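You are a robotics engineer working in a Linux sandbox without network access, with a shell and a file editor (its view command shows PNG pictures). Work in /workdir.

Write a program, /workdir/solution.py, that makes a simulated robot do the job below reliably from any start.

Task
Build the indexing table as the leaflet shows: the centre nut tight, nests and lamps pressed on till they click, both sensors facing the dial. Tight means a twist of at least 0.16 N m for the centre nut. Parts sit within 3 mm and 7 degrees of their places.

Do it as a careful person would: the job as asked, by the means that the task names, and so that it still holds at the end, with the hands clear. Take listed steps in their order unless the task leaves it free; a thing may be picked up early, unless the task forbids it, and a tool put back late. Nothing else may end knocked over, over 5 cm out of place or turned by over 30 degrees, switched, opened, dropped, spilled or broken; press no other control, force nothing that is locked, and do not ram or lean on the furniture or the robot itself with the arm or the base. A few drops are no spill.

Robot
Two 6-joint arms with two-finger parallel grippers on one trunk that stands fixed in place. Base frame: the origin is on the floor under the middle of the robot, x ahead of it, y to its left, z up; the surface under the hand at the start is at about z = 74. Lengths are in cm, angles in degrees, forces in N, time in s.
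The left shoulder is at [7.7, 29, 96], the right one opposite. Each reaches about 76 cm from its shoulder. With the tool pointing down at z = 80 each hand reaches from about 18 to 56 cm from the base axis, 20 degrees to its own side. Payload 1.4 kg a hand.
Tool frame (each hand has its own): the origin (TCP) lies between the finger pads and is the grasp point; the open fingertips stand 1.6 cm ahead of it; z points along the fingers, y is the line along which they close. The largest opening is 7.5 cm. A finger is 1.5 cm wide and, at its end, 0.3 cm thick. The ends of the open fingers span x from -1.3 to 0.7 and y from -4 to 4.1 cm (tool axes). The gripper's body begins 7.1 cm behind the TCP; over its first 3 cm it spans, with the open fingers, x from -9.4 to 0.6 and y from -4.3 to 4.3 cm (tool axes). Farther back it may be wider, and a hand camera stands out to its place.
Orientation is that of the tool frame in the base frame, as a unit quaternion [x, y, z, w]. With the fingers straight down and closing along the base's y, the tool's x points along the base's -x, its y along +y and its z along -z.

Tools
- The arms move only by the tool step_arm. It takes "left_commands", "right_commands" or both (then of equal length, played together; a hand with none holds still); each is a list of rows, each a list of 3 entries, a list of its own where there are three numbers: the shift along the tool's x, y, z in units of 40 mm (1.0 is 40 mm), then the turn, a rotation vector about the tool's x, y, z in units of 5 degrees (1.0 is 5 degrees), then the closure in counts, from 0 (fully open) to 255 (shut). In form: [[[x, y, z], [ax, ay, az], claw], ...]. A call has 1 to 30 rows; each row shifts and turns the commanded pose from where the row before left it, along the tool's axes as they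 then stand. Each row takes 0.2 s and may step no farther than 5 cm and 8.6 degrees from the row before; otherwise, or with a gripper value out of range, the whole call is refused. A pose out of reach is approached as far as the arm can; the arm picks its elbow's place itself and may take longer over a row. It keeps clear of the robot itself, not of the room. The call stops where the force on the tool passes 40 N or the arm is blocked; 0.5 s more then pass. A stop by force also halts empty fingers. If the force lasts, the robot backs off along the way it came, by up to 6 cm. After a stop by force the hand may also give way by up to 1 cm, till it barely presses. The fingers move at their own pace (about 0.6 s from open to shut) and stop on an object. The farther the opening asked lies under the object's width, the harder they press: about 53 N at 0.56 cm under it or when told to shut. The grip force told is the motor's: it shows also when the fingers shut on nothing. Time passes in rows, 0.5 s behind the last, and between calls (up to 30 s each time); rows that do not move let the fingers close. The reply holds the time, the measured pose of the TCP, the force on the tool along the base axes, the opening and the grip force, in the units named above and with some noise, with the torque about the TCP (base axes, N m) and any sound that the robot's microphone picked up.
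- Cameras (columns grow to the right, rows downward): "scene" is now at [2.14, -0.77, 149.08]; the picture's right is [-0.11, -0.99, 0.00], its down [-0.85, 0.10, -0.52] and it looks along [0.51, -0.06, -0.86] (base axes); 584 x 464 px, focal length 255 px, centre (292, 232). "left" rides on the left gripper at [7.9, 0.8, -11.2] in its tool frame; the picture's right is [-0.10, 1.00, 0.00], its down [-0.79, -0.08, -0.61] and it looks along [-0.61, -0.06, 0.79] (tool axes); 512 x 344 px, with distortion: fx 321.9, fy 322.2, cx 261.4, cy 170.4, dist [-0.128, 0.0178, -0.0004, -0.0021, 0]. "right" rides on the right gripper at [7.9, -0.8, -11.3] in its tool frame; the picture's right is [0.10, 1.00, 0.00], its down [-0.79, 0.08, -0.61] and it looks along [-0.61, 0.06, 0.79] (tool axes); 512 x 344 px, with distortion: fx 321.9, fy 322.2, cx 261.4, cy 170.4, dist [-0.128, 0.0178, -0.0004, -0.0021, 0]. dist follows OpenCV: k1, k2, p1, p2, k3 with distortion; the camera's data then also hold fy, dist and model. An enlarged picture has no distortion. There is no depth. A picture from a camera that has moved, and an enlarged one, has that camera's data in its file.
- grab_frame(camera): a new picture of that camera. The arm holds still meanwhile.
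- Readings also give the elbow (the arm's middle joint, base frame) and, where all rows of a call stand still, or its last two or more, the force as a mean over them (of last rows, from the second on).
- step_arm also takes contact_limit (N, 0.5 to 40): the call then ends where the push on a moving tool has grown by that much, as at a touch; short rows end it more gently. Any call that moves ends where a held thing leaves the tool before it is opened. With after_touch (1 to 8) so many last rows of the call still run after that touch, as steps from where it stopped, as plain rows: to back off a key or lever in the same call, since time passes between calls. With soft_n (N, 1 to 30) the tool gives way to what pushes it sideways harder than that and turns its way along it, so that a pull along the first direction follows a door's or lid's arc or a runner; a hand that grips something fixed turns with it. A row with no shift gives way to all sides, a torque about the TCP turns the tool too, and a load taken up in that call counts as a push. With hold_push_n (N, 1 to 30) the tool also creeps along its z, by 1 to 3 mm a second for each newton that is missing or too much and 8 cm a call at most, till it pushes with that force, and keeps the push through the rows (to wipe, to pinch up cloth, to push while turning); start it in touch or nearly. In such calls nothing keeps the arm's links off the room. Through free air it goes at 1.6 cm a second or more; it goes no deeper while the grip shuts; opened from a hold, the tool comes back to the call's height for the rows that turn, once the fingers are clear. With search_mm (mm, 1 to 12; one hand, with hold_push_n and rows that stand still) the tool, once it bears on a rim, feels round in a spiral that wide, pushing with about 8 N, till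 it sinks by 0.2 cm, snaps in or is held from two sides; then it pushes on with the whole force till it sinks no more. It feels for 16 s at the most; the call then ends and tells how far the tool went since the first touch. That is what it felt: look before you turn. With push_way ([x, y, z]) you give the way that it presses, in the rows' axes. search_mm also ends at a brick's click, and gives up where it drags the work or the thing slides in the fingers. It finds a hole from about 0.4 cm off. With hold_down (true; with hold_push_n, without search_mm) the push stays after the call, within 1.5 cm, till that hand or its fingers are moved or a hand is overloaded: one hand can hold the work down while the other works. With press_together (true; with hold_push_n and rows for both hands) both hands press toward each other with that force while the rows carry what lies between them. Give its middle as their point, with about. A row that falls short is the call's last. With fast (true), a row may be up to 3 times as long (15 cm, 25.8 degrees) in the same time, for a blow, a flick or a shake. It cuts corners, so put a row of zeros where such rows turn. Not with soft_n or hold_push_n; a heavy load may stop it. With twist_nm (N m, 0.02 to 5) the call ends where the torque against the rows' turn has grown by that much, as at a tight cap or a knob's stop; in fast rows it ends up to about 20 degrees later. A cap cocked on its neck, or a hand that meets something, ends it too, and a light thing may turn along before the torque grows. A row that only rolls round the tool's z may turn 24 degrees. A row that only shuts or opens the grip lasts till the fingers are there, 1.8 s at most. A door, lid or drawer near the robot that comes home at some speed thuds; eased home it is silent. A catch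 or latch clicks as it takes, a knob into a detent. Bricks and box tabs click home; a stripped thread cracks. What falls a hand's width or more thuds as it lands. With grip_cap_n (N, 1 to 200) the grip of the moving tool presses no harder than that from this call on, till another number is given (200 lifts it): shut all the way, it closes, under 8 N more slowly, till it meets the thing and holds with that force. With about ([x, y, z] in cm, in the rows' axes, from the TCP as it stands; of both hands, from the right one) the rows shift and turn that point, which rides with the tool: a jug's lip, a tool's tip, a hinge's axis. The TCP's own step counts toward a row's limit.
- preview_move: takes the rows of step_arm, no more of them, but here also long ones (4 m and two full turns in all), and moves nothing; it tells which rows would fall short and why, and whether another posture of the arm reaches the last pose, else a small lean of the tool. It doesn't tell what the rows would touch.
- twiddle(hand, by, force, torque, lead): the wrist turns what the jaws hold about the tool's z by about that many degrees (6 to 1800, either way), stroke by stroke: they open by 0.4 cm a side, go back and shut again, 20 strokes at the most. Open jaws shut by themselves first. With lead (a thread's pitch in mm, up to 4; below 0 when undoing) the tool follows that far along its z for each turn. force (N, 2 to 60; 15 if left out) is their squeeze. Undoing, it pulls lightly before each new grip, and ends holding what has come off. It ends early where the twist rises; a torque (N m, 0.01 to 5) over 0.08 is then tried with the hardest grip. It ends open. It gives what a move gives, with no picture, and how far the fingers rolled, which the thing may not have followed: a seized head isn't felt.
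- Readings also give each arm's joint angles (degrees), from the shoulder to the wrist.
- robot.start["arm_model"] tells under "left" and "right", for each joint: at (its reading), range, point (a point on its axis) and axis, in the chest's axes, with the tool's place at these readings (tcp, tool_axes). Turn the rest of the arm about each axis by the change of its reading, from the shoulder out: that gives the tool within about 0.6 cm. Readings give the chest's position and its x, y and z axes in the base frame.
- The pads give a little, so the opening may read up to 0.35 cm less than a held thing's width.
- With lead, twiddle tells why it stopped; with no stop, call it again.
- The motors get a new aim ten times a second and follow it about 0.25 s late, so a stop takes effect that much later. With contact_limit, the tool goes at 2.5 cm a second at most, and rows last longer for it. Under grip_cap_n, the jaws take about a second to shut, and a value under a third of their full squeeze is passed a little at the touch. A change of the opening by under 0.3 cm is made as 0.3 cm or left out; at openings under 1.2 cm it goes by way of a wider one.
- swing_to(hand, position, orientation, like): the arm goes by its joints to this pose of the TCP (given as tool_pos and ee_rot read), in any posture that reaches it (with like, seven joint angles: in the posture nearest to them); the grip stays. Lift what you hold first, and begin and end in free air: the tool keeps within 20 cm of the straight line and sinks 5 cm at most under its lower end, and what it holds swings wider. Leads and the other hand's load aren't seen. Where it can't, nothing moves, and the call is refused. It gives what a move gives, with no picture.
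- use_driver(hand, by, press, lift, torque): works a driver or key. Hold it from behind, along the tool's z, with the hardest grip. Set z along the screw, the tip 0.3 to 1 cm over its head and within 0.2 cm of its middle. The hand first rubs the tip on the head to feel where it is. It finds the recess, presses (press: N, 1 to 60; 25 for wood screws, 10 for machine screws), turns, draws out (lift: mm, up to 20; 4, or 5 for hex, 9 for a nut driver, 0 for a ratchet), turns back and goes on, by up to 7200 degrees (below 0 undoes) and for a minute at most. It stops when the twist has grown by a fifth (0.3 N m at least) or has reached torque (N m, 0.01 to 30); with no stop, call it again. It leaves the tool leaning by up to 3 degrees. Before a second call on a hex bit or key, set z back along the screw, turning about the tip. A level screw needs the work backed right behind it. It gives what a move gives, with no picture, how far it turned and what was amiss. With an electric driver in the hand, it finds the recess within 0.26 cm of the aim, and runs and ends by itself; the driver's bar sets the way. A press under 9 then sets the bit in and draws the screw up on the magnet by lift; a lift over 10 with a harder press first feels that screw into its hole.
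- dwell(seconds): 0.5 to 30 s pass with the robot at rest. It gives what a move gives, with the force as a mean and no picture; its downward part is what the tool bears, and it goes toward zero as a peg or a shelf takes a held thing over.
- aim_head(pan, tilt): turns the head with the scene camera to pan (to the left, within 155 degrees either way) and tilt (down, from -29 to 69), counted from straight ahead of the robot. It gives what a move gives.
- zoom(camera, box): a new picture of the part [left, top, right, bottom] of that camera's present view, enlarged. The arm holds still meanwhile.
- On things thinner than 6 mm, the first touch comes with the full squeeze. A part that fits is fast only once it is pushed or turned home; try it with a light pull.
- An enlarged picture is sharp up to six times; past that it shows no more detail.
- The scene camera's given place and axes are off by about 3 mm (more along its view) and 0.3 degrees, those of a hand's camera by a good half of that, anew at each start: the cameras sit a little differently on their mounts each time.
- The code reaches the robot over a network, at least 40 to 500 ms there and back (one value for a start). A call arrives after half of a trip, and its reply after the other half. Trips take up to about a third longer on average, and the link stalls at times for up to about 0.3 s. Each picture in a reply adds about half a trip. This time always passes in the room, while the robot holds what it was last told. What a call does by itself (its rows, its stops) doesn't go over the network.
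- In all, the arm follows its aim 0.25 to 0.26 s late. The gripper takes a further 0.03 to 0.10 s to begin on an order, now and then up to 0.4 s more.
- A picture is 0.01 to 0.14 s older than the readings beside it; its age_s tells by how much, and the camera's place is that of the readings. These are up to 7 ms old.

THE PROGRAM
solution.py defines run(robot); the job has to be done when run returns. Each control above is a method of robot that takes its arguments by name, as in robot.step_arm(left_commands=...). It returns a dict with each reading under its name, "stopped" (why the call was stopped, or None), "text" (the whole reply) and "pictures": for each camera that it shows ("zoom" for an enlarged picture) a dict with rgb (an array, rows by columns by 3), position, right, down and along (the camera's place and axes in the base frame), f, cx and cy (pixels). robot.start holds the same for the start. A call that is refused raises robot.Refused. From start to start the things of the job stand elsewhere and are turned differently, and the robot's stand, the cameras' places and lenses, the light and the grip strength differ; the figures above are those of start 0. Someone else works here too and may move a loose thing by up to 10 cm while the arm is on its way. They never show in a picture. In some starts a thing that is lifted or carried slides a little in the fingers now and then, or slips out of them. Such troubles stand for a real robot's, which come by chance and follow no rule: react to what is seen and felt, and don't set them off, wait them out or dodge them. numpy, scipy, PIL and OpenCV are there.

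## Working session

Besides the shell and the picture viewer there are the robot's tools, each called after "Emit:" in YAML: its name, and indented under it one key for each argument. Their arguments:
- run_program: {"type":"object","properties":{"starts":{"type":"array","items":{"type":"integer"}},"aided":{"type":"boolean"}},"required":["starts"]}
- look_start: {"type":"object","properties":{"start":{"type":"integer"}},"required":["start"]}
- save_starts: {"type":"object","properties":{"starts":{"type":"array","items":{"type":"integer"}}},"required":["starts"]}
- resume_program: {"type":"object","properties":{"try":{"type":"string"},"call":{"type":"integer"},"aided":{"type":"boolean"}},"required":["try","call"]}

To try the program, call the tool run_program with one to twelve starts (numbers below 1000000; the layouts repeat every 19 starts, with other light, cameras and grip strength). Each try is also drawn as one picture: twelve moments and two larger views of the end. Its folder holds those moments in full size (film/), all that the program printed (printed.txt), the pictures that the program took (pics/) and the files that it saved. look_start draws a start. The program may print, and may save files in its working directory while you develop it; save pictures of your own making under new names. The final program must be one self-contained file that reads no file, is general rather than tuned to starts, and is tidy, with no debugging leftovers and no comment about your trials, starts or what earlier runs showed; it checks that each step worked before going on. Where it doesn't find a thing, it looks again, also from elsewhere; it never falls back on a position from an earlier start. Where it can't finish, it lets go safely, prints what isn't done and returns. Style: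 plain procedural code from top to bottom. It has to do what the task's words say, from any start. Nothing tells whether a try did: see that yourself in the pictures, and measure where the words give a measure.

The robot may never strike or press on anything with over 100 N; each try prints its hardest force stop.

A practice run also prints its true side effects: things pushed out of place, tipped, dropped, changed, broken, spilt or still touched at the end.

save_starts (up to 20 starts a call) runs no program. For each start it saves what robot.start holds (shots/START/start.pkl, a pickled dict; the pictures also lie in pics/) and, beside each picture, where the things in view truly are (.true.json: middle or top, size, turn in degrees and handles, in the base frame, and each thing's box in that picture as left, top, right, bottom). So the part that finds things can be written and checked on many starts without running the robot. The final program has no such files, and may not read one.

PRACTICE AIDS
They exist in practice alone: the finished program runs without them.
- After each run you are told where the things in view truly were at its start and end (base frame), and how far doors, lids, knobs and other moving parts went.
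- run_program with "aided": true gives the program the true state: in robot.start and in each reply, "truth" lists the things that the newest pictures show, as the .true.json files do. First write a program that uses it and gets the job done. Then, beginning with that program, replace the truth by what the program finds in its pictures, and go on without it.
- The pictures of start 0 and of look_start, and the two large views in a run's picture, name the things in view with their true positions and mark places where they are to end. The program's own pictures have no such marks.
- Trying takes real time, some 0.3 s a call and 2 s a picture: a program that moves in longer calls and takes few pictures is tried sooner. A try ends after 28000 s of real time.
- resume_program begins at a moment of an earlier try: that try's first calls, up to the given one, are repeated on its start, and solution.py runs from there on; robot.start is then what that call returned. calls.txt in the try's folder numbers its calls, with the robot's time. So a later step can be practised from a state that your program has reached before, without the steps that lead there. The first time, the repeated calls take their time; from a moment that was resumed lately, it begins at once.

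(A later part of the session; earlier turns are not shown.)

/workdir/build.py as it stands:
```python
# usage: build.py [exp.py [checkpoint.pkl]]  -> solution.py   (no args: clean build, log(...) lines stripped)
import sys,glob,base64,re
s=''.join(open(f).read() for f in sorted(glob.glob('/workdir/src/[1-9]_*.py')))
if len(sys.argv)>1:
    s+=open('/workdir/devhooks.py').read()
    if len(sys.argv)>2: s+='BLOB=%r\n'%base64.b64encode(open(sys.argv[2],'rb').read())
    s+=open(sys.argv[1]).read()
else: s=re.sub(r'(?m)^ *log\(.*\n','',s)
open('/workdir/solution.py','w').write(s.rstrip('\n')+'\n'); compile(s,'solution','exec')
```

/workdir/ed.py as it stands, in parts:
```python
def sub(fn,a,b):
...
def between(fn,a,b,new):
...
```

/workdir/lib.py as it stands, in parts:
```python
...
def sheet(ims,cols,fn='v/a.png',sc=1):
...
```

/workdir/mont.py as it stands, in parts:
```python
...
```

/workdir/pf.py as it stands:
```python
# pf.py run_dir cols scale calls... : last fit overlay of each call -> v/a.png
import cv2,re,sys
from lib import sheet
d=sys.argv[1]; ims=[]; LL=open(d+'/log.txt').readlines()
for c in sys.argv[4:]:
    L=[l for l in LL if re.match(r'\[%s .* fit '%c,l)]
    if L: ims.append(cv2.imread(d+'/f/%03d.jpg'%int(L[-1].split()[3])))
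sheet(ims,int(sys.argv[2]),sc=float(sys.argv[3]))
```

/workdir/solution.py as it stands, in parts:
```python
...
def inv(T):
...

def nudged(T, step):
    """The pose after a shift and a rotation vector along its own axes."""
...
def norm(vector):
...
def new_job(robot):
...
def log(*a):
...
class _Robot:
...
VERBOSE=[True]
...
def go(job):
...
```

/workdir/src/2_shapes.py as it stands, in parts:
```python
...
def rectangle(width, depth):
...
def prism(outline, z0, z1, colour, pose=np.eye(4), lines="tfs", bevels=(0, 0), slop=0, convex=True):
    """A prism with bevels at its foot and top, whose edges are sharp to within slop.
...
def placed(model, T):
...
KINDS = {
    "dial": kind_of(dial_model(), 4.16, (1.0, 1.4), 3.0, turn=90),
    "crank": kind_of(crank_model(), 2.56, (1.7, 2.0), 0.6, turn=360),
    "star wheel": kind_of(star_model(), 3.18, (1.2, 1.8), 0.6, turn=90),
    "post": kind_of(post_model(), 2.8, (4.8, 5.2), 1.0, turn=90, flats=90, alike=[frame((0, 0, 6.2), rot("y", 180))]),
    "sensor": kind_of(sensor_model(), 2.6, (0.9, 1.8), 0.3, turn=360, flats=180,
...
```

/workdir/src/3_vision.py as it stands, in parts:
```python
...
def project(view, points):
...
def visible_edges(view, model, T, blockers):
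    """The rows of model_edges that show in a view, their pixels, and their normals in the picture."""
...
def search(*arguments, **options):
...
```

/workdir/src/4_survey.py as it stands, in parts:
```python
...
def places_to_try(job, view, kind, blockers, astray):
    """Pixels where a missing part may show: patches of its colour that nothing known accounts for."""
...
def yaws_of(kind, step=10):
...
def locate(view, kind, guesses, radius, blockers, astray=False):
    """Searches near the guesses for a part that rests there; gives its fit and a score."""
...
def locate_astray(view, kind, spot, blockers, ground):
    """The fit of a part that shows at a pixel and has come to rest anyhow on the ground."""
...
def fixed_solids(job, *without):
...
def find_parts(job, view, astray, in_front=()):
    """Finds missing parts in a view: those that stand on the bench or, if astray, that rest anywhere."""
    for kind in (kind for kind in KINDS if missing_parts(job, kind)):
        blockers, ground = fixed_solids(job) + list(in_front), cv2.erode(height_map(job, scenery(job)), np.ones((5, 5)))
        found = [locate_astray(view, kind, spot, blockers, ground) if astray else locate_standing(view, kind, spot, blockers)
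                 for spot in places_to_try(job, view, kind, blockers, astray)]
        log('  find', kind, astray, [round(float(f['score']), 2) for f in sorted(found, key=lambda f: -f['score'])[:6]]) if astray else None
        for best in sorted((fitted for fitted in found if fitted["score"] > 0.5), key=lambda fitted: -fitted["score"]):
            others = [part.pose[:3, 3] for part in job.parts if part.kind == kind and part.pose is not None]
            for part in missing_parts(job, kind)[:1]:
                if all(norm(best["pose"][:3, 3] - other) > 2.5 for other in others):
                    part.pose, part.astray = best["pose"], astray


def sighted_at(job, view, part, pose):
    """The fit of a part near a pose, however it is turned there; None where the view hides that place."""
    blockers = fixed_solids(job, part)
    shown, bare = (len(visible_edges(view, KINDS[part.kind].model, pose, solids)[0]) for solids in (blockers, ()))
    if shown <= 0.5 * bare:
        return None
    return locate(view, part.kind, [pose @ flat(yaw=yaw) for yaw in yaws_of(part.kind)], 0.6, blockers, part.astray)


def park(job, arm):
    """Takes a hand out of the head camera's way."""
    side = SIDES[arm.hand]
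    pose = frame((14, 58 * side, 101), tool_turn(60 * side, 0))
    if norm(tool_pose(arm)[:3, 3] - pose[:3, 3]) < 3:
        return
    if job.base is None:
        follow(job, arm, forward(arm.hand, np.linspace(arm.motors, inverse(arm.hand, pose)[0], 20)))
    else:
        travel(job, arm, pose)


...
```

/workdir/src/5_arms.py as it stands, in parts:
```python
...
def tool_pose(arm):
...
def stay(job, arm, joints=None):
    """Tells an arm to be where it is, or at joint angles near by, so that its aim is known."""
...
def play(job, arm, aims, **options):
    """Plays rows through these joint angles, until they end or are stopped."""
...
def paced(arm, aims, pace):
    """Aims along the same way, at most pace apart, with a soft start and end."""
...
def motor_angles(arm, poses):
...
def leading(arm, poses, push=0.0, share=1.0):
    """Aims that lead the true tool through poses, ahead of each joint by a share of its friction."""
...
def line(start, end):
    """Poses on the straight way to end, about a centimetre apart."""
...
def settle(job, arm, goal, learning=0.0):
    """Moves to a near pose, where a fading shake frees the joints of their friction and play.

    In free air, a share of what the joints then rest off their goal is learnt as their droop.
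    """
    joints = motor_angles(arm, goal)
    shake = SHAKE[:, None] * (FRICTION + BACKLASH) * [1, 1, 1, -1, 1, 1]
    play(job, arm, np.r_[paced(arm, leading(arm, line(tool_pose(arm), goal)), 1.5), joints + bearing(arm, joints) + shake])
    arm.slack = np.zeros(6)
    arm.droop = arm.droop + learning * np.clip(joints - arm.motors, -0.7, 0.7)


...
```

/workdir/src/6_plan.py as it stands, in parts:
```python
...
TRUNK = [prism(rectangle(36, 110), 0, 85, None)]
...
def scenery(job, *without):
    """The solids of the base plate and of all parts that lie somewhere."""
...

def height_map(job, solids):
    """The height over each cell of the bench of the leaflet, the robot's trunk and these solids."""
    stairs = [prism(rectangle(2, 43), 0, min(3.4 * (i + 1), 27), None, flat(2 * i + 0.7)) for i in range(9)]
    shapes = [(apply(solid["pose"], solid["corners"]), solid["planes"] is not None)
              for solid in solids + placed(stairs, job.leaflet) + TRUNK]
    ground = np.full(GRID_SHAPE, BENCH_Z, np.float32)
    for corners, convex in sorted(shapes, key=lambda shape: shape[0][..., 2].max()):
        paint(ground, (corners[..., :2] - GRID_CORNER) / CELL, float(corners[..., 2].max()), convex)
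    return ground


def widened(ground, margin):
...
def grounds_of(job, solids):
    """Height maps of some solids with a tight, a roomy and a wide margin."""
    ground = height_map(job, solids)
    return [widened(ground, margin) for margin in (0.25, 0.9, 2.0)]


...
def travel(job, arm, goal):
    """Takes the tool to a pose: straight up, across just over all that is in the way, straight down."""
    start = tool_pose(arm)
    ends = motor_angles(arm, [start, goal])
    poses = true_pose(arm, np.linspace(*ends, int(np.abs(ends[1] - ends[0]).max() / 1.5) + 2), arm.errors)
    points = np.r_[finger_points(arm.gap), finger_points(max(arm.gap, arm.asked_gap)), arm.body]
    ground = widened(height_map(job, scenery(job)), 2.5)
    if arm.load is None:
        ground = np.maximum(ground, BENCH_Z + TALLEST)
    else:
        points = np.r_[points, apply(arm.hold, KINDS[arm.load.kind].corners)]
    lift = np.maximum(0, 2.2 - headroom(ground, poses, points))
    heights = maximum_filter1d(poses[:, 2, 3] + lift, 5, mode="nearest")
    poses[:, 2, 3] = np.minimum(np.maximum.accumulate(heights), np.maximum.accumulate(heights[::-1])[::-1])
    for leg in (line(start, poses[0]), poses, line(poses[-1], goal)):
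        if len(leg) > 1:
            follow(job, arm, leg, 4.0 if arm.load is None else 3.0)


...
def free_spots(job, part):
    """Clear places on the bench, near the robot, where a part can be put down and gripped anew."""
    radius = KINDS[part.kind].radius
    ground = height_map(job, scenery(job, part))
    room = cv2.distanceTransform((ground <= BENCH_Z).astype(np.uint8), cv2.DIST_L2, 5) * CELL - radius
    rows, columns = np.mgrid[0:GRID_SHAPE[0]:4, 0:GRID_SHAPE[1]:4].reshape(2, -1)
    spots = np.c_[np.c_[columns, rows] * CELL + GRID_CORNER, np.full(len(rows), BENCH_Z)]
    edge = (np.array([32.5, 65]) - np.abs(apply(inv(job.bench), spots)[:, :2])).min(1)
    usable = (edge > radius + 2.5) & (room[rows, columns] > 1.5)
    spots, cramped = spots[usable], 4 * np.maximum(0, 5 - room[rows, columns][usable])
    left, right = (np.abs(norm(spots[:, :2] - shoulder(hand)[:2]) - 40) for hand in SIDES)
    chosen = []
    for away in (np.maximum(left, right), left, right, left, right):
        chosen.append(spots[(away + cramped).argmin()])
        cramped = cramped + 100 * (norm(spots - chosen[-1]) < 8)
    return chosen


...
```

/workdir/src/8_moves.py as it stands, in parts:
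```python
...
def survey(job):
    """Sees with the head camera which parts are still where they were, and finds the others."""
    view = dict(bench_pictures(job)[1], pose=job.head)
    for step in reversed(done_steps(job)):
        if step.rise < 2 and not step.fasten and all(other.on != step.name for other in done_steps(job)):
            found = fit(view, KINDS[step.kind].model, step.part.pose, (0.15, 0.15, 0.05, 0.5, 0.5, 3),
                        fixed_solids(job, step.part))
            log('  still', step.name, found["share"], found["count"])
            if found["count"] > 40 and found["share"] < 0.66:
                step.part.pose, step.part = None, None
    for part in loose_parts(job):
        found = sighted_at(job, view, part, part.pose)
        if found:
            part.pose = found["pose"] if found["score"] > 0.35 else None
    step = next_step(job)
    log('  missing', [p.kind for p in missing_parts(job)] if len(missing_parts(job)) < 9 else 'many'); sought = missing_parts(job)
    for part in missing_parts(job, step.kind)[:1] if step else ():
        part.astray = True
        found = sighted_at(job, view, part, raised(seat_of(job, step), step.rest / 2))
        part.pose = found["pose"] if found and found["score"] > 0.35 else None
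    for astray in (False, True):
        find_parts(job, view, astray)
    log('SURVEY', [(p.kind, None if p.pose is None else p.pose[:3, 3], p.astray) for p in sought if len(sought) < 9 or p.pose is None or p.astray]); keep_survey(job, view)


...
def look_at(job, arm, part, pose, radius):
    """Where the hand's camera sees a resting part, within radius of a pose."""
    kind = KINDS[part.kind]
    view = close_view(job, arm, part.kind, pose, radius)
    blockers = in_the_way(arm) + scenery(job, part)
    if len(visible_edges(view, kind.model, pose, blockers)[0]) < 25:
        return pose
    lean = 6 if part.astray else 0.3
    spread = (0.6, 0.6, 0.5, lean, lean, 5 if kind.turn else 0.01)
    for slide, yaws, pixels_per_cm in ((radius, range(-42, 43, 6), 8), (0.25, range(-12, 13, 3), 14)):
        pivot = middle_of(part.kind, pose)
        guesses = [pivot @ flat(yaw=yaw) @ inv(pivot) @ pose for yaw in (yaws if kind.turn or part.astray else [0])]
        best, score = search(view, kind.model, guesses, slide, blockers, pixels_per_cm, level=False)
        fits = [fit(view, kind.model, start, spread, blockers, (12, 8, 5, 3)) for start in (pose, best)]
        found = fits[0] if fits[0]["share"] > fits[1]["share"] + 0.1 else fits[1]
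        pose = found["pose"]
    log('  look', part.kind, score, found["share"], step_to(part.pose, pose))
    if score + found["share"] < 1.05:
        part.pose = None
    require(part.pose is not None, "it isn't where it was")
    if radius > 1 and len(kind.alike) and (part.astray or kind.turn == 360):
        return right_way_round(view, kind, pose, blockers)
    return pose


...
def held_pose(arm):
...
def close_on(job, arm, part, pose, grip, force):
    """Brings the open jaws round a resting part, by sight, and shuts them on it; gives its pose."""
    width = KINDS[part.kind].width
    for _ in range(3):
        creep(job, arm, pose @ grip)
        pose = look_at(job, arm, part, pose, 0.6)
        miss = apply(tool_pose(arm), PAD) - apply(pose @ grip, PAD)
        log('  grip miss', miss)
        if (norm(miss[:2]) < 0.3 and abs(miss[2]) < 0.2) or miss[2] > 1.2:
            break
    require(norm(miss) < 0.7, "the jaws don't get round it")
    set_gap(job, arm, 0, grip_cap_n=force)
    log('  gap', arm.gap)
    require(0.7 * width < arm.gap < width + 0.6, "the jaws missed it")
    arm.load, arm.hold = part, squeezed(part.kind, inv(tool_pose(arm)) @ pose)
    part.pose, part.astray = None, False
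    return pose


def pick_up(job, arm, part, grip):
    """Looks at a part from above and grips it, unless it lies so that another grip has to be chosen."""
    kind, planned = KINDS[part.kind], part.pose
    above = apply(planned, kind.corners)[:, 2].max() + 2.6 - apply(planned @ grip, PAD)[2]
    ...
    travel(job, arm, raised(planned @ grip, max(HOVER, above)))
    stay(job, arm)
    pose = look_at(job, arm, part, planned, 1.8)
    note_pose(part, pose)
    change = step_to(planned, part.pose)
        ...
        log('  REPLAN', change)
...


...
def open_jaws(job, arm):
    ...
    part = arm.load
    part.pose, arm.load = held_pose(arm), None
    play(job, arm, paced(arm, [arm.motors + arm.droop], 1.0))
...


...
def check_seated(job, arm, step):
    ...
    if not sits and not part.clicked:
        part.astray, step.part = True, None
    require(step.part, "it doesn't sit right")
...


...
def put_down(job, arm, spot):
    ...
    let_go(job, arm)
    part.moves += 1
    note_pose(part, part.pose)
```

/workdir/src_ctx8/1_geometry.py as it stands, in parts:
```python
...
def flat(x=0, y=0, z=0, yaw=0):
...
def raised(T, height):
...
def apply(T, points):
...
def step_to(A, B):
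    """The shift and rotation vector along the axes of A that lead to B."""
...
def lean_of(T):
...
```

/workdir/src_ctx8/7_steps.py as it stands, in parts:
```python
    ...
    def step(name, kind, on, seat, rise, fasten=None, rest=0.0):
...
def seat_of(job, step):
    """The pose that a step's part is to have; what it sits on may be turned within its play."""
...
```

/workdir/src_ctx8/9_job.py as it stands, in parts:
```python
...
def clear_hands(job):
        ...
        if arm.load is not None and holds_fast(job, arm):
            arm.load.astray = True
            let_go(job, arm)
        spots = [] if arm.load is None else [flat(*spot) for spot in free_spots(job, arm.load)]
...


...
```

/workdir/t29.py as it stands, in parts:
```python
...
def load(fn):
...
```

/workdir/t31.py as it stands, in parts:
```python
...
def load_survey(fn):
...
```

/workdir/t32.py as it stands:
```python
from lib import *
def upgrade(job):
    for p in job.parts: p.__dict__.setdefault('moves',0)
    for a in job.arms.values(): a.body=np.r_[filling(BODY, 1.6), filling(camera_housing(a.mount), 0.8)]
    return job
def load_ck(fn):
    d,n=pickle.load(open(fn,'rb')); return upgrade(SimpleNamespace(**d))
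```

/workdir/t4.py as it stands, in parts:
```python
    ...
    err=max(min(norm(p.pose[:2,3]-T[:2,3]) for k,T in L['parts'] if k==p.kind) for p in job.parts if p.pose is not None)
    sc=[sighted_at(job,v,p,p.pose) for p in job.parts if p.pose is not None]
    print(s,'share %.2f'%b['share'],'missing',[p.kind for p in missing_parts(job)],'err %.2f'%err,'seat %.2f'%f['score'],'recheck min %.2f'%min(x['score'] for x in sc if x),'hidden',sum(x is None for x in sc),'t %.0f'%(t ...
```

```bash
cd /workdir && awk -F'[][ ]' '$2>=995 && $2<=1130' runs/035_start28/log.txt | grep -v "   fit" | cut -c1-170 | head -90
```

```text
[997 1542]   look post 0.822 0.771 [-0.16 -0.06  0.16  0.32  0.54  0.16]
[997 1542]   grip miss [0.13 0.19 0.51]
[1005 1550]   look post 0.844 0.79 [-0.07  0.02  0.32  0.38  0.49  0.04]
[1005 1550]   grip miss [0.06 0.16 0.47]
[1006 1552]   gap 2.7
[1006 1552]   turn cost 2.638
[1011 1562]   hold [ 0.01  0.02  0.03 -0.01  0.04 -0.  ] 0.422 loose [-0.12  0.09  0.12 -0.06 -0.95  0.  ] 0.673 SLID
[1013 1567]   hover 0 [ 0.04 -0.03  2.43  0.24 -0.15 -0.13]
[1014 1569]   sink 0.9 [ 0.27  0.1   1.37  0.31 -0.57 -0.07]
[1015 1573]   hover 1 [ 0.05  0.01  2.13  0.24 -0.09 -0.11]
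[1016 1576]   sink 0.9 [ 0.25  0.16  1.35  0.46 -0.46 -0.09]
[1017 1580]   hover 2 [ 0.29  0.31  2.33  0.35 -0.46  0.03]
[1018 1582]   sink 0.9 [ 0.25  0.29  1.38  0.39 -0.51  0.02]
[1020 1586]   hold [-0.    0.   -0.   -0.01 -0.06  0.  ] 0.607 loose [-0.76 -0.01 -0.22 -0.02  8.23 -0.  ] 0.613 
[1022 1591]   hover 3 [-0.18  0.16  2.19  0.01  0.05  1.47]
[1023 1593]   sink 0.9 [ 0.22  0.32  1.42  0.29 -0.43  0.15]
[1024 1597]   hover 4 [ 0.27  0.2   2.5   0.42 -0.44 -1.51]
[1025 1600]   sink 0.9 [ 0.28  0.38  1.44  0.57 -0.66  0.01]
[1026 1604]   hover 5 [ 0.5   0.37  2.62  0.37 -0.61  0.01]
[1027 1606]   sink 0.9 [ 0.36  0.25  1.42  0.49 -0.62  0.06]
[1029 1610]   hold [-0.01  0.    0.   -0.01 -0.03  0.  ] 0.62 loose [-0.09 -0.01  0.04  0.03  0.08 -0.01] 0.653 
[1031 1615]   hover 6 [ 0.35  0.25  2.37  0.27 -0.23  3.04]
[1032 1617]   sink 0.9 [ 0.4   0.37  1.46  0.54 -0.82  0.12]
[1033 1621]   hover 7 [ 0.07  0.38  2.18  0.11 -0.16 -2.92]
[1034 1624]   sink 0.9 [ 0.39  0.4   1.53  0.62 -0.77  0.12]
[1035 1628]   hover 8 [ 0.37  0.08  2.59  0.48 -0.7   0.16]
[1036 1630]   sink 0.9 [ 0.37  0.23  1.48  0.58 -0.72 -0.09]
[1038 1634]   hold [ 0.   -0.01  0.    0.01 -0.04  0.  ] 0.58 loose [-0.54 -0.   -0.08  0.03  4.85 -0.01] 0.54 
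[1040 1639]   hover 9 [ 0.18  0.18  2.31  0.18 -0.42  0.15]
[1041 1641]   sink 0.9 [ 0.51  0.42  1.42  0.62 -0.99  0.12]
[1042 1645]   hover 10 [-0.03  0.13  2.51  0.2  -0.31 -4.99]
[1043 1648]   sink 0.9 [ 0.5   0.34  1.48  0.56 -0.76  0.  ]
[1044 1652]   hover 11 [ 0.34 -0.26  2.38  0.13 -0.26  5.03]
[1045 1654]   sink 0.9 [ 0.56  0.25  1.4   0.42 -0.76 -0.04]
[1047 1658]   hold [ 0.   -0.    0.   -0.01  0.08  0.  ] 0.64 loose [-0.12 -0.02  0.04 -0.04  0.51 -0.01] 0.667 
[1049 1663]   hover 12 [ 0.76  0.3   2.48  0.42 -0.78 -0.01]
[1050 1665]   sink 0.9 [ 0.38  0.26  1.38  0.38 -0.65  0.01]
[1051 1669]   hover 13 [ 0.33  0.55  2.03  0.28 -0.33  0.01]
[1052 1672]   sink 0.9 [ 0.43  0.31  1.39  0.53 -0.72  0.02]
[1052 1672] TROUBLE far post it doesn't go on
[1056 1678]   pull 2.388
[1056 1678]   turn cost 0.506
[1059 1685]   hold [ 0.01 -0.    0.   -0.   -0.13  0.  ] 0.747 loose [ 0.07 -0.01 -0.01 -0.03 -0.33  0.  ] 0.78 
[1060 1688]   sink 0.0 [-0.06  0.32 -0.2   0.37  0.62  0.05]
[1061 1690]   sink -1.0 [ 0.44 -0.32 -0.3  -0.63 -0.58 -0.11]
[1078 1699]   still red workpiece 0.953 86
[1078 1699]   still yellow workpiece 0.988 86
[1078 1699]   still green workpiece 0.953 86
[1078 1699]   still blue workpiece 0.953 86
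[1078 1699]   missing []
[1078 1699] SURVEY []
[1078 1699] CARRY post -> far post right tilt 25.0 short 0.0 cost 3.471 from [ 38.94 -53.94  74.  ] lean 0
[1081 1708]   look post 0.771 0.705 [-0.25 -0.33 -0.09  0.02  0.19  1.36]
[1083 1710]   look post 0.786 0.758 [ 0.02 -0.19 -0.32 -0.13  0.34  0.35]
[1090 1718]   look post 0.754 0.766 [ 0.07 -0.13 -0.24 -0.31  0.46  0.95]
[1090 1718]   grip miss [-0.11 -0.08 -0.18]
[1091 1719]   gap 2.73
[1091 1719]   turn cost 2.184
[1096 1731]   hold [ 0.    0.01  0.01 -0.01  0.02 -0.  ] 0.359 loose [ 0.05  0.15 -0.22 -1.86  0.05  0.  ] 0.53 SLID
[1098 1736]   hover 0 [-0.05  0.08  2.02  0.04 -0.01 -0.16]
[1099 1738]   sink 0.9 [-0.07  0.08  0.07  0.54  0.33 -0.04]
[1100 1740]   sink -0.2 [-0.08  0.13 -0.08  0.3   0.16 -0.01]
[1100 1740]   HOME far post 0 [-0.08  0.13 -0.08  0.3   0.16 -0.01]
[1105 1744]   SEATED far post [-0.02 -0.   -0.05  0.12 -0.3   0.21] 0.875 64
[1105 1744] checkpoint left_post call 1105
[1105 1744] CARRY post -> left post left tilt 10.0 short 0.0 cost 0.728 from [43.82 43.47 74.  ] lean 0
[1110 1756]   look post 0.884 0.773 [ 0.21  0.26 -0.24  0.14 -0.09 -0.08]
[1112 1758]   look post 0.817 0.856 [ 0.03 -0.03 -0.11  0.11  0.14  0.83]
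[1123 1770]   look post 0.761 0.856 [ 0.02 -0.07 -0.1   0.3   0.3   0.03]
[1123 1770]   grip miss [-0.17 -0.01 -0.05]
[1124 1771]   gap 2.73
[1124 1771]   turn cost 0.68
[1129 1784]   hold [ 0.01  0.    0.01  0.03  0.03 -0.  ] 0.741 loose [-0.    0.    0.03  0.06 -0.02  0.  ] 0.728 
```

```bash
cd /workdir && awk -F'[][ ]' '$2>=925 && $2<=997' runs/035_start28/log.txt | grep -v "   fit" | cut -c1-170 | head -50; sed -n '985,1016p' runs/035_start28/calls.txt | cut -c1-250
```

```text
[925 1444]   carrier dial [-0.01 -0.02  0.01 -0.05  0.02  0.04] 0.845 317 yaw 1.028
[926 1448]   hover 0 [ 0.14  0.04  1.71 -0.12 -0.18 -0.08]
[927 1451]   sink 0.25 [-0.17 -0.02  0.05 -0.25  0.43 -0.08]
[928 1453]   sink -0.2 [-0.04 -0.01 -0.05 -0.21  0.1  -0.08]
[928 1453]   HOME yellow workpiece 0 [-0.04 -0.01 -0.05 -0.21  0.1  -0.08]
[928 1453]   dial turned 0.714
[932 1457]   carrier dial [-0.01 -0.02  0.01 -0.04 -0.    0.07] 0.855 408 yaw 1.101
[933 1457]   SEATED yellow workpiece [-0.02 -0.03  0.08  0.05 -0.14  0.  ] 1.0 86
[933 1457] checkpoint red_workpiece call 933
[933 1457] CARRY red workpiece -> red workpiece right tilt 0.0 short 0.0 cost 0.0 from [ 32.9  -39.59  73.99] lean 0
[937 1463]   look red workpiece 1.097 0.947 [-0.16 -0.45 -0.27 -0.14  0.11 -0.  ]
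[939 1465]   look red workpiece 1.073 0.982 [-0.03 -0.05 -0.29 -0.29  0.28  0.  ]
[950 1477]   look red workpiece 1.076 0.982 [-0.01  0.   -0.28 -0.35  0.4  -0.  ]
[950 1477]   grip miss [-0.29  0.1  -0.04]
[955 1482]   look red workpiece 1.051 0.991 [ 0.03 -0.02 -0.22 -0.42  0.42  0.  ]
[955 1482]   grip miss [-0.05  0.09 -0.07]
[956 1483]   gap 2.83
[956 1483]   turn cost 0.0
[962 1497]   hold [-0.03  0.09  0.01 -0.    0.09  0.  ] 0.931 loose [ 0.1   0.05  0.05  0.15 -0.02  0.  ] 0.92 
[963 1497]   carrier dial [-0.02  0.    0.01  0.1   0.03  0.  ] 0.837 478 yaw 1.106
[964 1502]   hover 0 [-0.01 -0.05  1.66  0.02  0.12  0.2 ]
[965 1504]   sink 0.25 [ 0.11 -0.07 -0.03 -0.09 -0.14  0.18]
[966 1506]   sink -0.2 [ 0.02 -0.08 -0.24 -0.12  0.07  0.18]
[966 1506]   HOME red workpiece 0 [ 0.02 -0.08 -0.24 -0.12  0.07  0.18]
[966 1506]   dial turned 0.792
[970 1510]   carrier dial [-0.01  0.    0.01  0.1  -0.    0.09] 0.8 551 yaw 1.191
[971 1510]   SEATED red workpiece [ 0.01  0.01  0.02 -0.1  -0.1  -0.  ] 1.0 86
[971 1510] checkpoint far_post call 971
[971 1510] CARRY post -> far post right tilt 32.5 short 0.0 cost 3.626 from [41.36 20.21 74.  ] lean 0
[974 1518]   look post 0.887 0.831 [0.38 0.28 0.37 0.06 0.02 0.5 ]
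[976 1520]   look post 0.841 0.815 [-0.13  0.04  0.19  0.17  0.19 -0.03]
[989 1534]   look post 0.821 0.79 [-0.06  0.01  0.36  0.35  0.35  0.01]
[989 1534]   grip miss [-0.15 -0.09 -0.53]
[997 1542]   look post 0.822 0.771 [-0.16 -0.06  0.16  0.32  0.54  0.16]
[997 1542]   grip miss [0.13 0.19 0.51]
985 1530.4 s step_arm
986 1531.5 s step_arm
987 1532.6 s step_arm
988 1533.7 s step_arm
989 1533.9 s zoom
990 1535.4 s step_arm
991 1536.7 s step_arm
992 1537.8 s step_arm
993 1538.9 s step_arm
994 1540.0 s step_arm
995 1541.1 s step_arm
996 1542.2 s step_arm
997 1542.4 s zoom
998 1543.8 s step_arm
999 1544.9 s step_arm
1000 1546.0 s step_arm
1001 1547.1 s step_arm
1002 1548.2 s step_arm
1003 1549.3 s step_arm
1004 1550.4 s step_arm
1005 1550.6 s zoom
1006 1552.0 s step_arm
1007 1553.4 s step_arm
1008 1556.9 s step_arm
1009 1558.6 s step_arm
1010 1562.3 s step_arm
1011 1562.4 s zoom
1012 1562.8 s zoom
1013 1566.7 s step_arm
1014 1569.0 s step_arm
1015 1573.3 s step_arm
1016 1575.6 s step_arm
```

```bash
cd /workdir && python3 pf.py runs/035_start28 3 0.8 74 85 107 122 148 && awk -F'[][ ]' '$2>=105 && $2<=175' runs/035_start28/log.txt | cut -c1-170 | grep -v "fit [0-9]* sensor share 0.[0-9]* n [0-9]* \[.*\]$" | head -30;  awk -F'[][ ]' '$2==122' runs/035_start28/log.txt | cut -c1-170
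```

```text
[105 142]   look sensor 0.757 0.697 [-0.21 -0.35  0.05  0.06 -0.18  3.6 ]
[105 142]   alike 1.47 [1.47 1.47 1.44]
[107 145]   look sensor 0.827 0.772 [-0.19 -0.06 -0.04  0.05 -0.03 -4.5 ]
[122 162]   look sensor 0.108 0.441 [-0.31  0.47  0.78  0.07 -0.04  0.46]
[122 162] TROUBLE tall bush it isn't where it was
[138 172]   missing ['sensor']
[138 172] SURVEY [('sensor', array([68.8 ,  0.23, 74.  ]), False)]
[138 172] CARRY sensor -> (array([33., -3.]), 0) right tilt 50.0 short 0.0 cost 15.081 from [68.8   0.23 74.  ] lean 0
[142 200]   look sensor 0.889 0.757 [-0.64 -0.56 -0.11 -0.03  0.01 -1.  ]
[142 200]   alike 1.659 [1.66 1.66 1.47]
[142 200]   REPLAN [-0.64 -0.56  0.    0.   -0.   -1.  ]
[142 200] CARRY sensor -> (array([38., 54.]), 0) left tilt 58.5 short 0.0 cost 15.639 from [69.55  0.63 74.  ] lean 0
[148 232]   look sensor 0.88 0.797 [ 0.61  0.52 -0.54 -0.06 -0.09  0.43]
[148 232]   alike 1.683 [1.68 1.68 1.41]
[150 235]   look sensor 0.894 0.845 [ 0.13 -0.03 -0.47 -0.02  0.   -0.66]
[163 248]   look sensor 0.88 0.816 [ 0.49 -0.21 -0.4  -0.05  0.01 -1.91]
[163 248]   grip miss [ 0.45 -0.29  0.2 ]
[167 253]   look sensor 0.868 0.852 [ 0.44 -0.23 -0.37 -0.05 -0.02 -2.05]
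[167 253]   grip miss [-0.04 -0.02  0.01]
[168 254]   gap 2.48
[168 254]   turn cost 2.1
[171 262]   hold [ 0.   -0.01  0.02  0.    0.12  0.  ] 0.675 loose [-0.04  0.02  0.13 -0.01 -0.24  0.  ] 0.609 
[172 264]   sink 0.0 [-0.05  0.18  0.01  0.32 -0.18  0.07]
[173 267]   sink -0.993 [-0.78 -0.4  -0.05 -1.09  1.78 -0.69]
[122 162]    fit 89 sensor share 0.23 n 189 [ 0.01  0.04  0.02 -0.01  0.   -0.28]
[122 162]    fit 90 sensor share 0.43 n 188 [ 0.04 -0.01  0.08  0.01  0.   -0.69]
[122 162]    fit 91 sensor share 0.39 n 188 [ 0.04 -0.04  0.01 -0.   -0.01  0.46]
[122 162]    fit 92 sensor share 0.44 n 188 [-0.   -0.    0.03  0.01 -0.01 -0.36]
[122 162]   look sensor 0.108 0.441 [-0.31  0.47  0.78  0.07 -0.04  0.46]
[122 162] TROUBLE tall bush it isn't where it was
```

View /workdir/v/a.png

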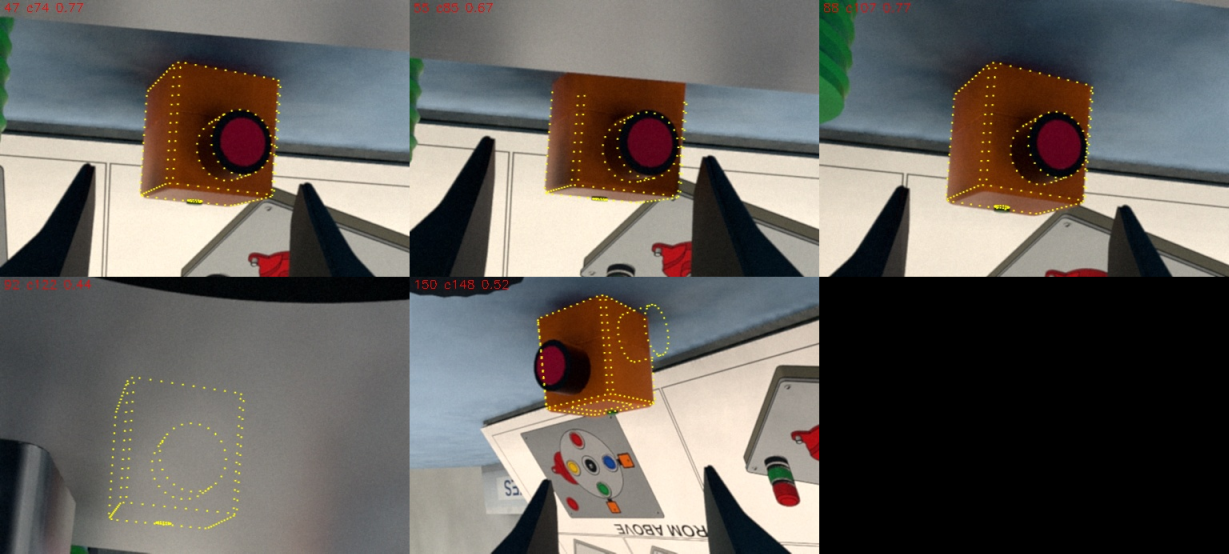

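```bash
cd /workdir && ls runs/035_start28/pics | wc -l; ls runs/035_start28/pics | sed -n '150,175p' | tr '\n' ' '; python3 - <<'E'
from lib import *
for n in (47,55,88,92):
    d=pickle.load(open('runs/035_start28/f/%03d.pkl'%n,'rb')); v=d['view']; print(n,v['pose'][:3,3],v['pose'][:3,2],v['f'],v['centre'])
E
sed -n '107,123p' runs/035_start28/calls.txt
```

```text
612
112_zoom.png 1130_zoom.json 1130_zoom.png 1131_zoom.json 1131_zoom.png 1132_zoom.json 1132_zoom.png 1133_zoom.json 1133_zoom.png 1134_zoom.json 1134_zoom.png 1135_zoom.json 1135_zoom.png 1136_zoom.json 1136_zoom.png 1137_zoom.json 1137_zoom.png 113_zoom.json 113_zoom.png 1140_zoom.json 1140_zoom.png 1142_zoom.json 1142_zoom.png 1149_zoom.json 1149_zoom.png 114_zoom.json 47 [54.65  0.07 78.38] [ 1.    0.04 -0.04] 779.3 [236.6 312.3]
55 [54.69  0.03 77.75] [ 1.    0.05 -0.04] 791.9 [226.1 279.8]
88 [54.33 -1.   79.32] [ 0.99  0.11 -0.06] 794.1 [232.6 342.1]
92 [54.95  0.32 79.75] [ 1.    0.03 -0.02] 761.4 [237.2 402.8]
107 145.6 s zoom
108 147.4 s step_arm
109 148.7 s step_arm
110 149.7 s step_arm
111 150.8 s step_arm
112 151.9 s step_arm
113 153.0 s step_arm
114 154.1 s step_arm
115 155.4 s step_arm
116 156.6 s step_arm
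117 157.7 s step_arm
118 158.8 s step_arm
119 159.9 s step_arm
120 161.0 s step_arm
121 162.1 s step_arm
122 162.3 s zoom
123 162.8 s grab_frame
```

```bash
cd /workdir && python3 - <<'E'
import json,glob,re
for f in sorted(glob.glob('runs/035_start28/pics/*.json'),key=lambda f:int(re.findall(r'/(\d+)_',f)[0]))[:70]:
    d=json.load(open(f)); 
    if 'position' in d and d['position'][2]<100 and int(re.findall(r'/(\d+)_',f)[0])>60: print(f[-14:],d['position'],d['along'],d.get('f'),d.get('cx'),d.get('cy'),d.get('age_s'))
E
```

```text
(no output)
```

```bash
cd /workdir && cat runs/035_start28/pics/122_zoom.json | head -c 600; echo; cat runs/035_start28/pics/107_zoom.json | head -c 600; ls runs/035_start28/pics | grep -E "^1[0-2][0-9]_" | tr '\n' ' '
```

```text
{"position": [52.36, 0.45, 79.98], "right": [-0.0481, 0.9988, 0.0037], "down": [0.0096, -0.0032, 1.0], "along": [0.9988, 0.0482, -0.0095], "f": 576.6, "cx": 231.2, "cy": 264.4, "age_s": 0.032}
101_scene.json 101_scene.png 107_scene.json 107_scene.png 108_zoom.json 108_zoom.png 109_zoom.json 109_zoom.png 110_zoom.json 110_zoom.png 111_zoom.json 111_zoom.png 112_zoom.json 112_zoom.png 113_zoom.json 113_zoom.png 114_zoom.json 114_zoom.png 115_zoom.json 115_zoom.png 116_zoom.json 116_zoom.png 117_zoom.json 117_zoom.png 122_zoom.json 122_zoom.png 124_zoom.json 124_zoom.png cat: runs/035_start28/pics/107_zoom.json: No such file or directory
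```

```bash
cd /workdir && grep -lE '"f": (761\.4|794\.1|791\.9)' runs/035_start28/pics/*.json | while read f; do echo $f; cat $f; echo; done; python3 - <<'E'
from lib import *
d=pickle.load(open('runs/035_start28/f/092.pkl','rb')); cv2.imwrite('v/a.png',cv2.imdecode(d['rgb'],1)[:,:,::-1])
E
```

```text
runs/035_start28/pics/099_zoom.json
{"position": [53.46, 1.17, 79.03], "right": [-0.0485, 0.9985, 0.0241], "down": [-0.0332, -0.0258, 0.9991], "along": [0.9982, 0.0476, 0.0344], "f": 791.9, "cx": 226.6, "cy": 280.3, "age_s": 0.046}
runs/035_start28/pics/124_zoom.json
{"position": [53.2, -0.17, 80.49], "right": [-0.1116, 0.9935, 0.0186], "down": [-0.0185, -0.0208, 0.9996], "along": [0.9935, 0.1112, 0.0208], "f": 794.1, "cx": 233.1, "cy": 342.6, "age_s": 0.039}
runs/035_start28/pics/141_zoom.json
{"position": [53.23, 1.14, 80.14], "right": [-0.0341, 0.9991, 0.0241], "down": [-0.0226, -0.0248, 0.9995], "along": [0.9992, 0.0334, 0.0234], "f": 761.4, "cx": 237.7, "cy": 403.3, "age_s": 0.029}
```

```bash
cd /workdir && python3 mont.py v/a.png 2 1 runs/035_start28/pics/124_zoom.png runs/035_start28/pics/141_zoom.png
```

```text
(no output)
```

View /workdir/v/a.png

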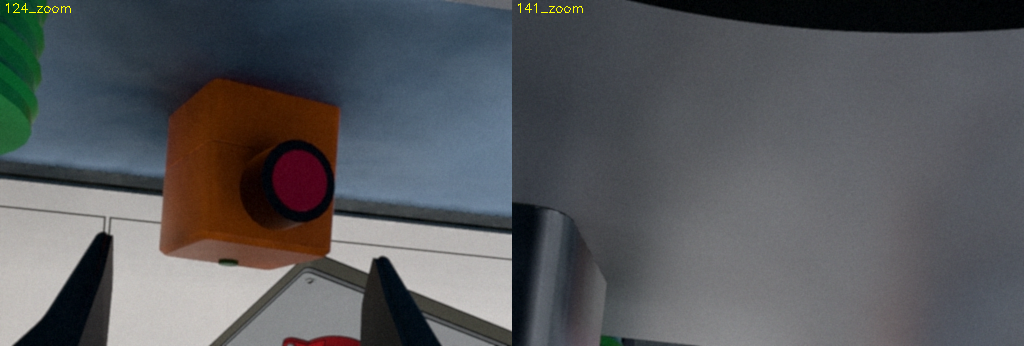

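```bash
cd /workdir && python3 - <<'E'
import cv2
a=cv2.imread('runs/035_start28/s_trouble85.jpg'); b=cv2.imread('runs/035_start28/s_trouble122.jpg')
import numpy as np
cv2.imwrite('v/a.png',cv2.resize(np.hstack([a[120:330,200:430],b[120:330,200:430]]),None,fx=2.6,fy=2.6,interpolation=cv2.INTER_CUBIC))
E
ls runs/035_start28/pics | grep -E "^1[34][0-9]_.*png" | tr '\n' ' '
```

```text
141_zoom.png 142_scene.png 148_scene.png 149_zoom.png 
```

View /workdir/v/a.png

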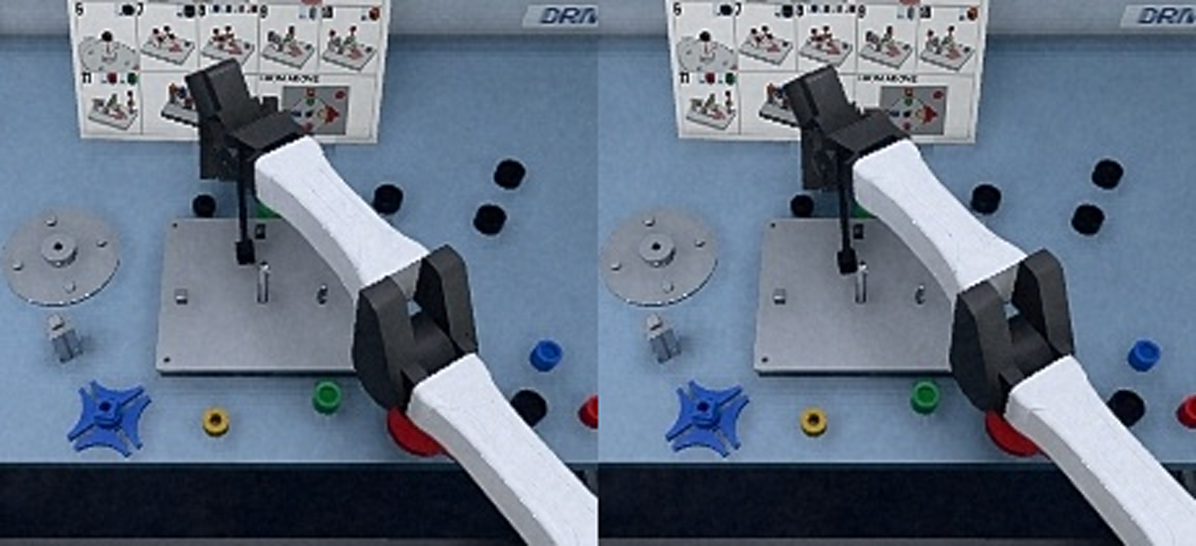

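```bash
cd /workdir && python3 - <<'E'
from t31 import *
job,view=load_survey('runs/035_start54/survey147.pkl')
st=job.steps['short bush']; p=[p for p in job.parts if p.kind=='short bush'][0]; p.pose=None; p.astray=True
T=seat_of(job,st); f=sighted_at(job,view,p,T); print(f and (f['score'],f['share'],f['count'],step_to(T,f['pose'])))
print(search(view,KINDS['short bush'].model,[T],0.15,fixed_solids(job,p))[1])
blockers,ground=fixed_solids(job),cv2.erode(height_map(job,scenery(job)),np.ones((5,5)))
F=sorted([locate_astray(view,p.kind,s,blockers,ground) for s in places_to_try(job,view,p.kind,blockers,True)],key=lambda f:-f['score'])
print([(round(f['score'],2),f.get('count'),f['pose'][:3,3].round(1).tolist(),round(lean_of(f['pose']))) for f in F[:5] if 'pose' in f])
ims=[]
for P in (T,F[0]['pose']):
    u=project(view,P[:3,3]).astype(int); a=np.clip(view['rgb'][u[1]-60:u[1]+60,u[0]-80:u[0]+80,::-1],0,255).astype('uint8'); ims.append(cv2.resize(a,None,fx=3,fy=3,interpolation=cv2.INTER_CUBIC))
sheet(ims,2)
u=project(view,apply(T,(1,0,1.2))).astype(int); print(view['rgb'][u[1],u[0]])
E
awk -F'[][ ]' '$2>=50 && $2<=81' runs/035_start54/log.txt | grep -v "   fit" | cut -c1-190
```

```text
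None
0.8584027886390686
[(np.float64(0.52), 55, [80.9, -12.2, 83.4], 32), (np.float64(0.52), 45, [78.8, 20.4, 86.8], 89), (np.float64(0.48), 91, [76.5, 21.4, 82.7], 95), (np.float64(0.47), 50, [77.3, 20.2, 84.5], 87), (np.float64(0.46), 92, [79.8, -16.7, 79.1], 97)]
[50 79] checkpoint tall_bush call 50
[50 79] CARRY red lamp -> (array([37.,  6.]), 0) right tilt 63.0 short 0.9 cost 33.567 from [ 79.13 -27.12  74.  ] lean 0
[54 102]   look red lamp 1.013 0.889 [-0.36 -0.69 -0.89 -0.01 -0.   -0.  ]
[56 104]   look red lamp 1.047 0.667 [ 0.13  0.1  -0.83 -0.03 -0.03  0.  ]
[64 114]   look red lamp 1.046 0.757 [ 0.29  0.12 -0.71  0.07 -0.05  0.  ]
[64 114]   grip miss [-0.08  0.03 -0.05]
[65 117]   gap 3.24
[65 117]   turn cost 2.976
[67 123]    step_arm r 26  F [-0.5, -0.8, 0.1] gap 0.0 9.5 stopped in row 11 (right hand): the held thing left the tool; the commanded pose is now the measured one {'heard': 'thud'}
[68 124] TROUBLE tall bush it slipped out of the fingers
[81 133]   missing ['red lamp']
[81 133]   find red lamp True [0.74, 0.2, 0.2, 0.18, 0.11, 0.05]
[81 133] SURVEY [('red lamp', array([ 70.71, -11.92,  75.8 ]), True)]
[81 133] CARRY tall bush -> tall bush left tilt 30.0 short 0.0 cost 1.889 from [37.46 12.36 74.  ] lean 0Traceback (most recent call last):
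  File "<stdin>", line 11, in <module>
cv2.error: OpenCV(4.12.0) /io/opencv/modules/imgproc/src/resize.cpp:4208: error: (-215:Assertion failed) !ssize.empty() in function 'resize'
```

View /workdir/v/a.png

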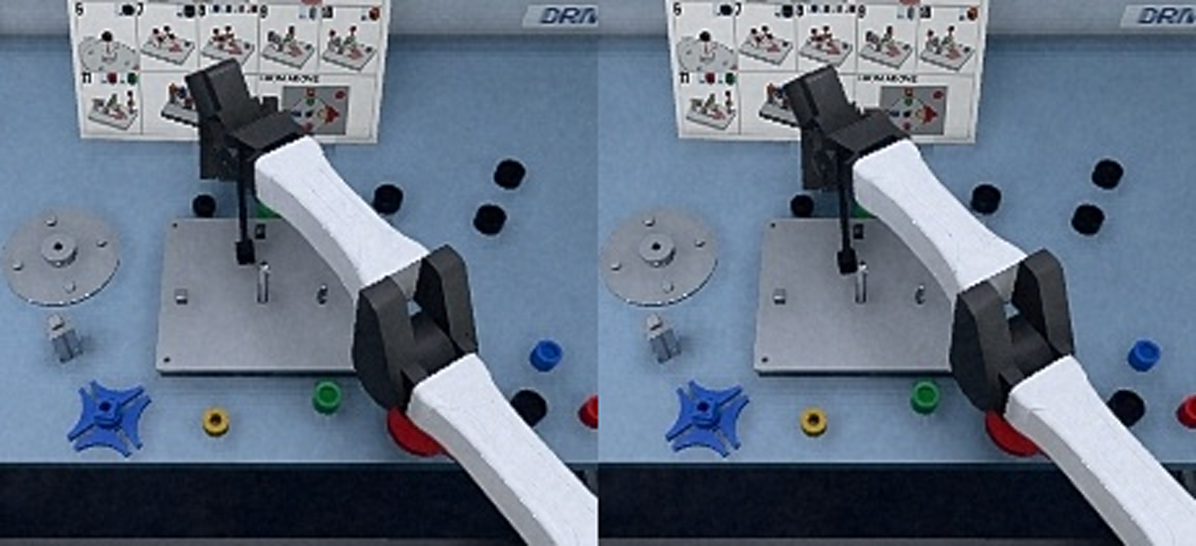

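```bash
cd /workdir && cp -r src src_ctx9 && python3 - <<'E'
from ed import *
# A: aims are set anew before fine moves
sub('5_arms.py','''    joints = motor_angles(arm, goal)
    shake =''','''    stay(job, arm)
    joints = motor_angles(arm, goal)
    shake =''')
sub('5_arms.py','''    joints = motor_angles(arm, goal)
    play(job, arm, paced(arm, leading(arm, line(tool_pose(arm), goal), share=0.5), 1.0))''','''    stay(job, arm)
    joints = motor_angles(arm, goal)
    play(job, arm, paced(arm, leading(arm, line(tool_pose(arm), goal), share=0.5), 1.0))''')
# B
sub('8_moves.py','''    part.pose, arm.load = held_pose(arm), None''','''    part.pose, part.astray, arm.load = held_pose(arm), True, None''')
sub('8_moves.py','''    part.pose, part.astray = None, False
''','''    part.pose = None
''')
sub('8_moves.py','''    part.moves += 1
    note_pose''','''    part.moves, part.astray = part.moves + 1, False
    note_pose''')
sub('8_moves.py','''        part.astray, step.part = True, None''','''        step.part = None''')
sub('9_job.py','''            arm.load.astray = True
''','')
# C: leaflet is no resting place
sub('6_plan.py','''def height_map(job, solids):
    """The height over each cell of the bench of the leaflet, the robot's trunk and these solids."""
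    stairs = [prism(rectangle(2, 43), 0, min(3.4 * (i + 1), 27), None, flat(2 * i + 0.7)) for i in range(9)]
    shapes = [(apply(solid["pose"], solid["corners"]), solid["planes"] is not None)
              for solid in solids + placed(stairs, job.leaflet) + TRUNK]
''','''def furniture(job):
    """The robot's trunk, and stairs that cover the leaning leaflet."""
    return TRUNK + [prism(rectangle(2, 43), 0, min(3.4 * (i + 1), 27), None, job.leaflet @ flat(2 * i + 0.7)) for i in range(9)]


def height_map(solids):
    """The height of some solids over each cell of the bench."""
    shapes = [(apply(solid["pose"], solid["corners"]), solid["planes"] is not None) for solid in solids]
''')
sub('6_plan.py','ground = height_map(job, solids)','ground = height_map(solids + furniture(job))')
sub('6_plan.py','widened(height_map(job, scenery(job)), 2.5)','widened(height_map(scenery(job) + furniture(job)), 2.5)')
sub('6_plan.py','height_map(job, scenery(job, part))','height_map(scenery(job, part) + furniture(job))')
sub('4_survey.py','height_map(job, scenery(job))','height_map(scenery(job))')
sub('8_moves.py','''        part.astray = True
        found = sighted_at(job, view, part, raised(seat_of(job, step), step.rest / 2))
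        part.pose = found["pose"] if found and found["score"] > 0.35 else None
''','''        part.astray = True
        found = sighted_at(job, view, part, raised(seat_of(job, step), step.rest / 2))
        part.pose = found["pose"] if found["score"] > 0.35 else None
''')
sub('8_moves.py','''        found = sighted_at(job, view, part, part.pose)
        if found:
            part.pose''','''        if in_sight(job, view, part):
            found = sighted_at(job, view, part, part.pose)
            part.pose''')
between('4_survey.py','def sighted_at(','def park(','''def in_sight(job, view, part):
    """Whether a view shows most of the place where a part is thought to be."""
    shown, bare = (len(visible_edges(view, KINDS[part.kind].model, raised(part.pose, 0.1), solids)[0])
                   for solids in (fixed_solids(job, part), ()))
    return shown > 0.5 * bare


def sighted_at(job, view, part, pose):
    """The fit of a part near a pose, however it is turned there."""
    guesses = [pose @ flat(yaw=yaw) for yaw in yaws_of(part.kind)]
    return locate(view, part.kind, guesses, 0.6, fixed_solids(job, part), part.astray)


''')
E
cat ed.py; sed -i 's/height_map(job,scenery(job))/height_map(scenery(job))/' t31.py; sed -i 's/sc=\[sighted_at(job,v,p,p.pose) for/sc=[sighted_at(job,v,p,p.pose) if in_sight(job,v,p) else None for/' t4.py
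grep -n "def park" -B3 -A2 src/4_survey.py; python3 t40.py runs/035_start54/survey147.pkl runs/035_start54/survey81.pkl runs/035_start28/survey343.pkl
```

```text
def sub(fn,a,b):
    fn='/workdir/src/'+fn; s=open(fn).read(); assert s.count(a)==1,(fn,a,s.count(a)); open(fn,'w').write(s.replace(a,b))
def between(fn,a,b,new):
    fn='/workdir/src/'+fn; s=open(fn).read(); i=s.index(a); j=s.index(b,i) if b else len(s); open(fn,'w').write(s[:i]+new+s[j:])
161-    return locate(view, part.kind, guesses, 0.6, fixed_solids(job, part), part.astray)
162-
163-
164:def park(job, arm):
165-    """Takes a hand out of the head camera's way."""
166-    side = SIDES[arm.hand]
runs/035_start54/survey147.pkl 1 5s   missing ['short bush', 'red lamp'] |  find red lamp True [0.73, 0.31, 0.11, 0.05, -1.0, -1.0] |SURVEY [('short bush', array([50.79, -0.45, 76.59]), True), ('red lamp', array([ 70.69, -11.92,  75.8 ]), True)] [1, 91]
runs/035_start54/survey81.pkl 0 5s   missing ['red lamp'] |  find red lamp True [0.75, 0.31, 0.13, 0.05, -1.0, -1.0] |SURVEY [('red lamp', array([ 70.71, -11.92,  75.8 ]), True)] [91]
runs/035_start28/survey343.pkl 3 5s   missing ['star wheel'] |  find star wheel True [0.46, 0.46, -0.08, -0.18] |SURVEY [('star wheel', None, True)] []
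```

```bash
cd /workdir && cat > x16.py <<'E'

_rng=[None]; _count=[None]
_play=play
def play(job,arm,aims,**options):
    if _count[0] is None or arm.load is None or options: return _play(job,arm,aims,**options)
    aims=np.array(aims)
    if len(aims)<=_count[0]:
        _count[0]-=len(aims); return _play(job,arm,aims)
    k=_count[0]; _count[0]=None
    part=arm.load
    if k: _play(job,arm,aims[:k])
    log('DROP',part.kind,held_pose(arm)[:3,3])
    arm.asked_gap=min(7.5,arm.gap+1.0)
    if _rng[0].random()<0.5:
        T=nudged(tool_pose(arm),np.r_[0,0,0,0,_rng[0].choice([-12,12]),0]) ; g=arm.asked_gap; arm.asked_gap=0
        _play(job,arm,leading(arm,[T])); arm.asked_gap=g
    _play(job,arm,aims[k:k+3])
    arm.load=None; stay(job,arm); arm.asked_gap=0
    raise RuntimeError('it slipped out of the fingers (injected)')
_pick_up=pick_up
def pick_up(job,arm,part,grip):
    _count[0]=None
    _pick_up(job,arm,part,grip)
    if arm.load is not None and _rng[0].random()<0.2 and norm(apply(inv(job.base),held_pose(arm)[:3,3])[:2])>8: _count[0]=int(_rng[0].integers(3,24))
_check_hold=check_hold
def check_hold(job,arm):
    _count[0]=None; _check_hold(job,arm)
def run(robot):
    _rng[0]=np.random.default_rng(int(abs(robot.start['left_tool_pos'][0]*1e4+robot.start['right_tool_pos'][1]*100)))
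    robot=_Robot(robot); VERBOSE[0]=False; KEEP[0]=True
    go(new_job(robot))
E
python3 build.py x16.py && python3 -c "import ast;ast.parse(open('solution.py').read())"; df -h /workdir | tail -1; du -sh runs
```

```text
/dev/vda        252G   23G   59G  28% /
21G	runs
```

```bash
cd /workdir && rm -rf runs/02[5-9]_*/pics runs/03[0-3]_*/pics; du -sh runs
```

```text
19G	runs
```

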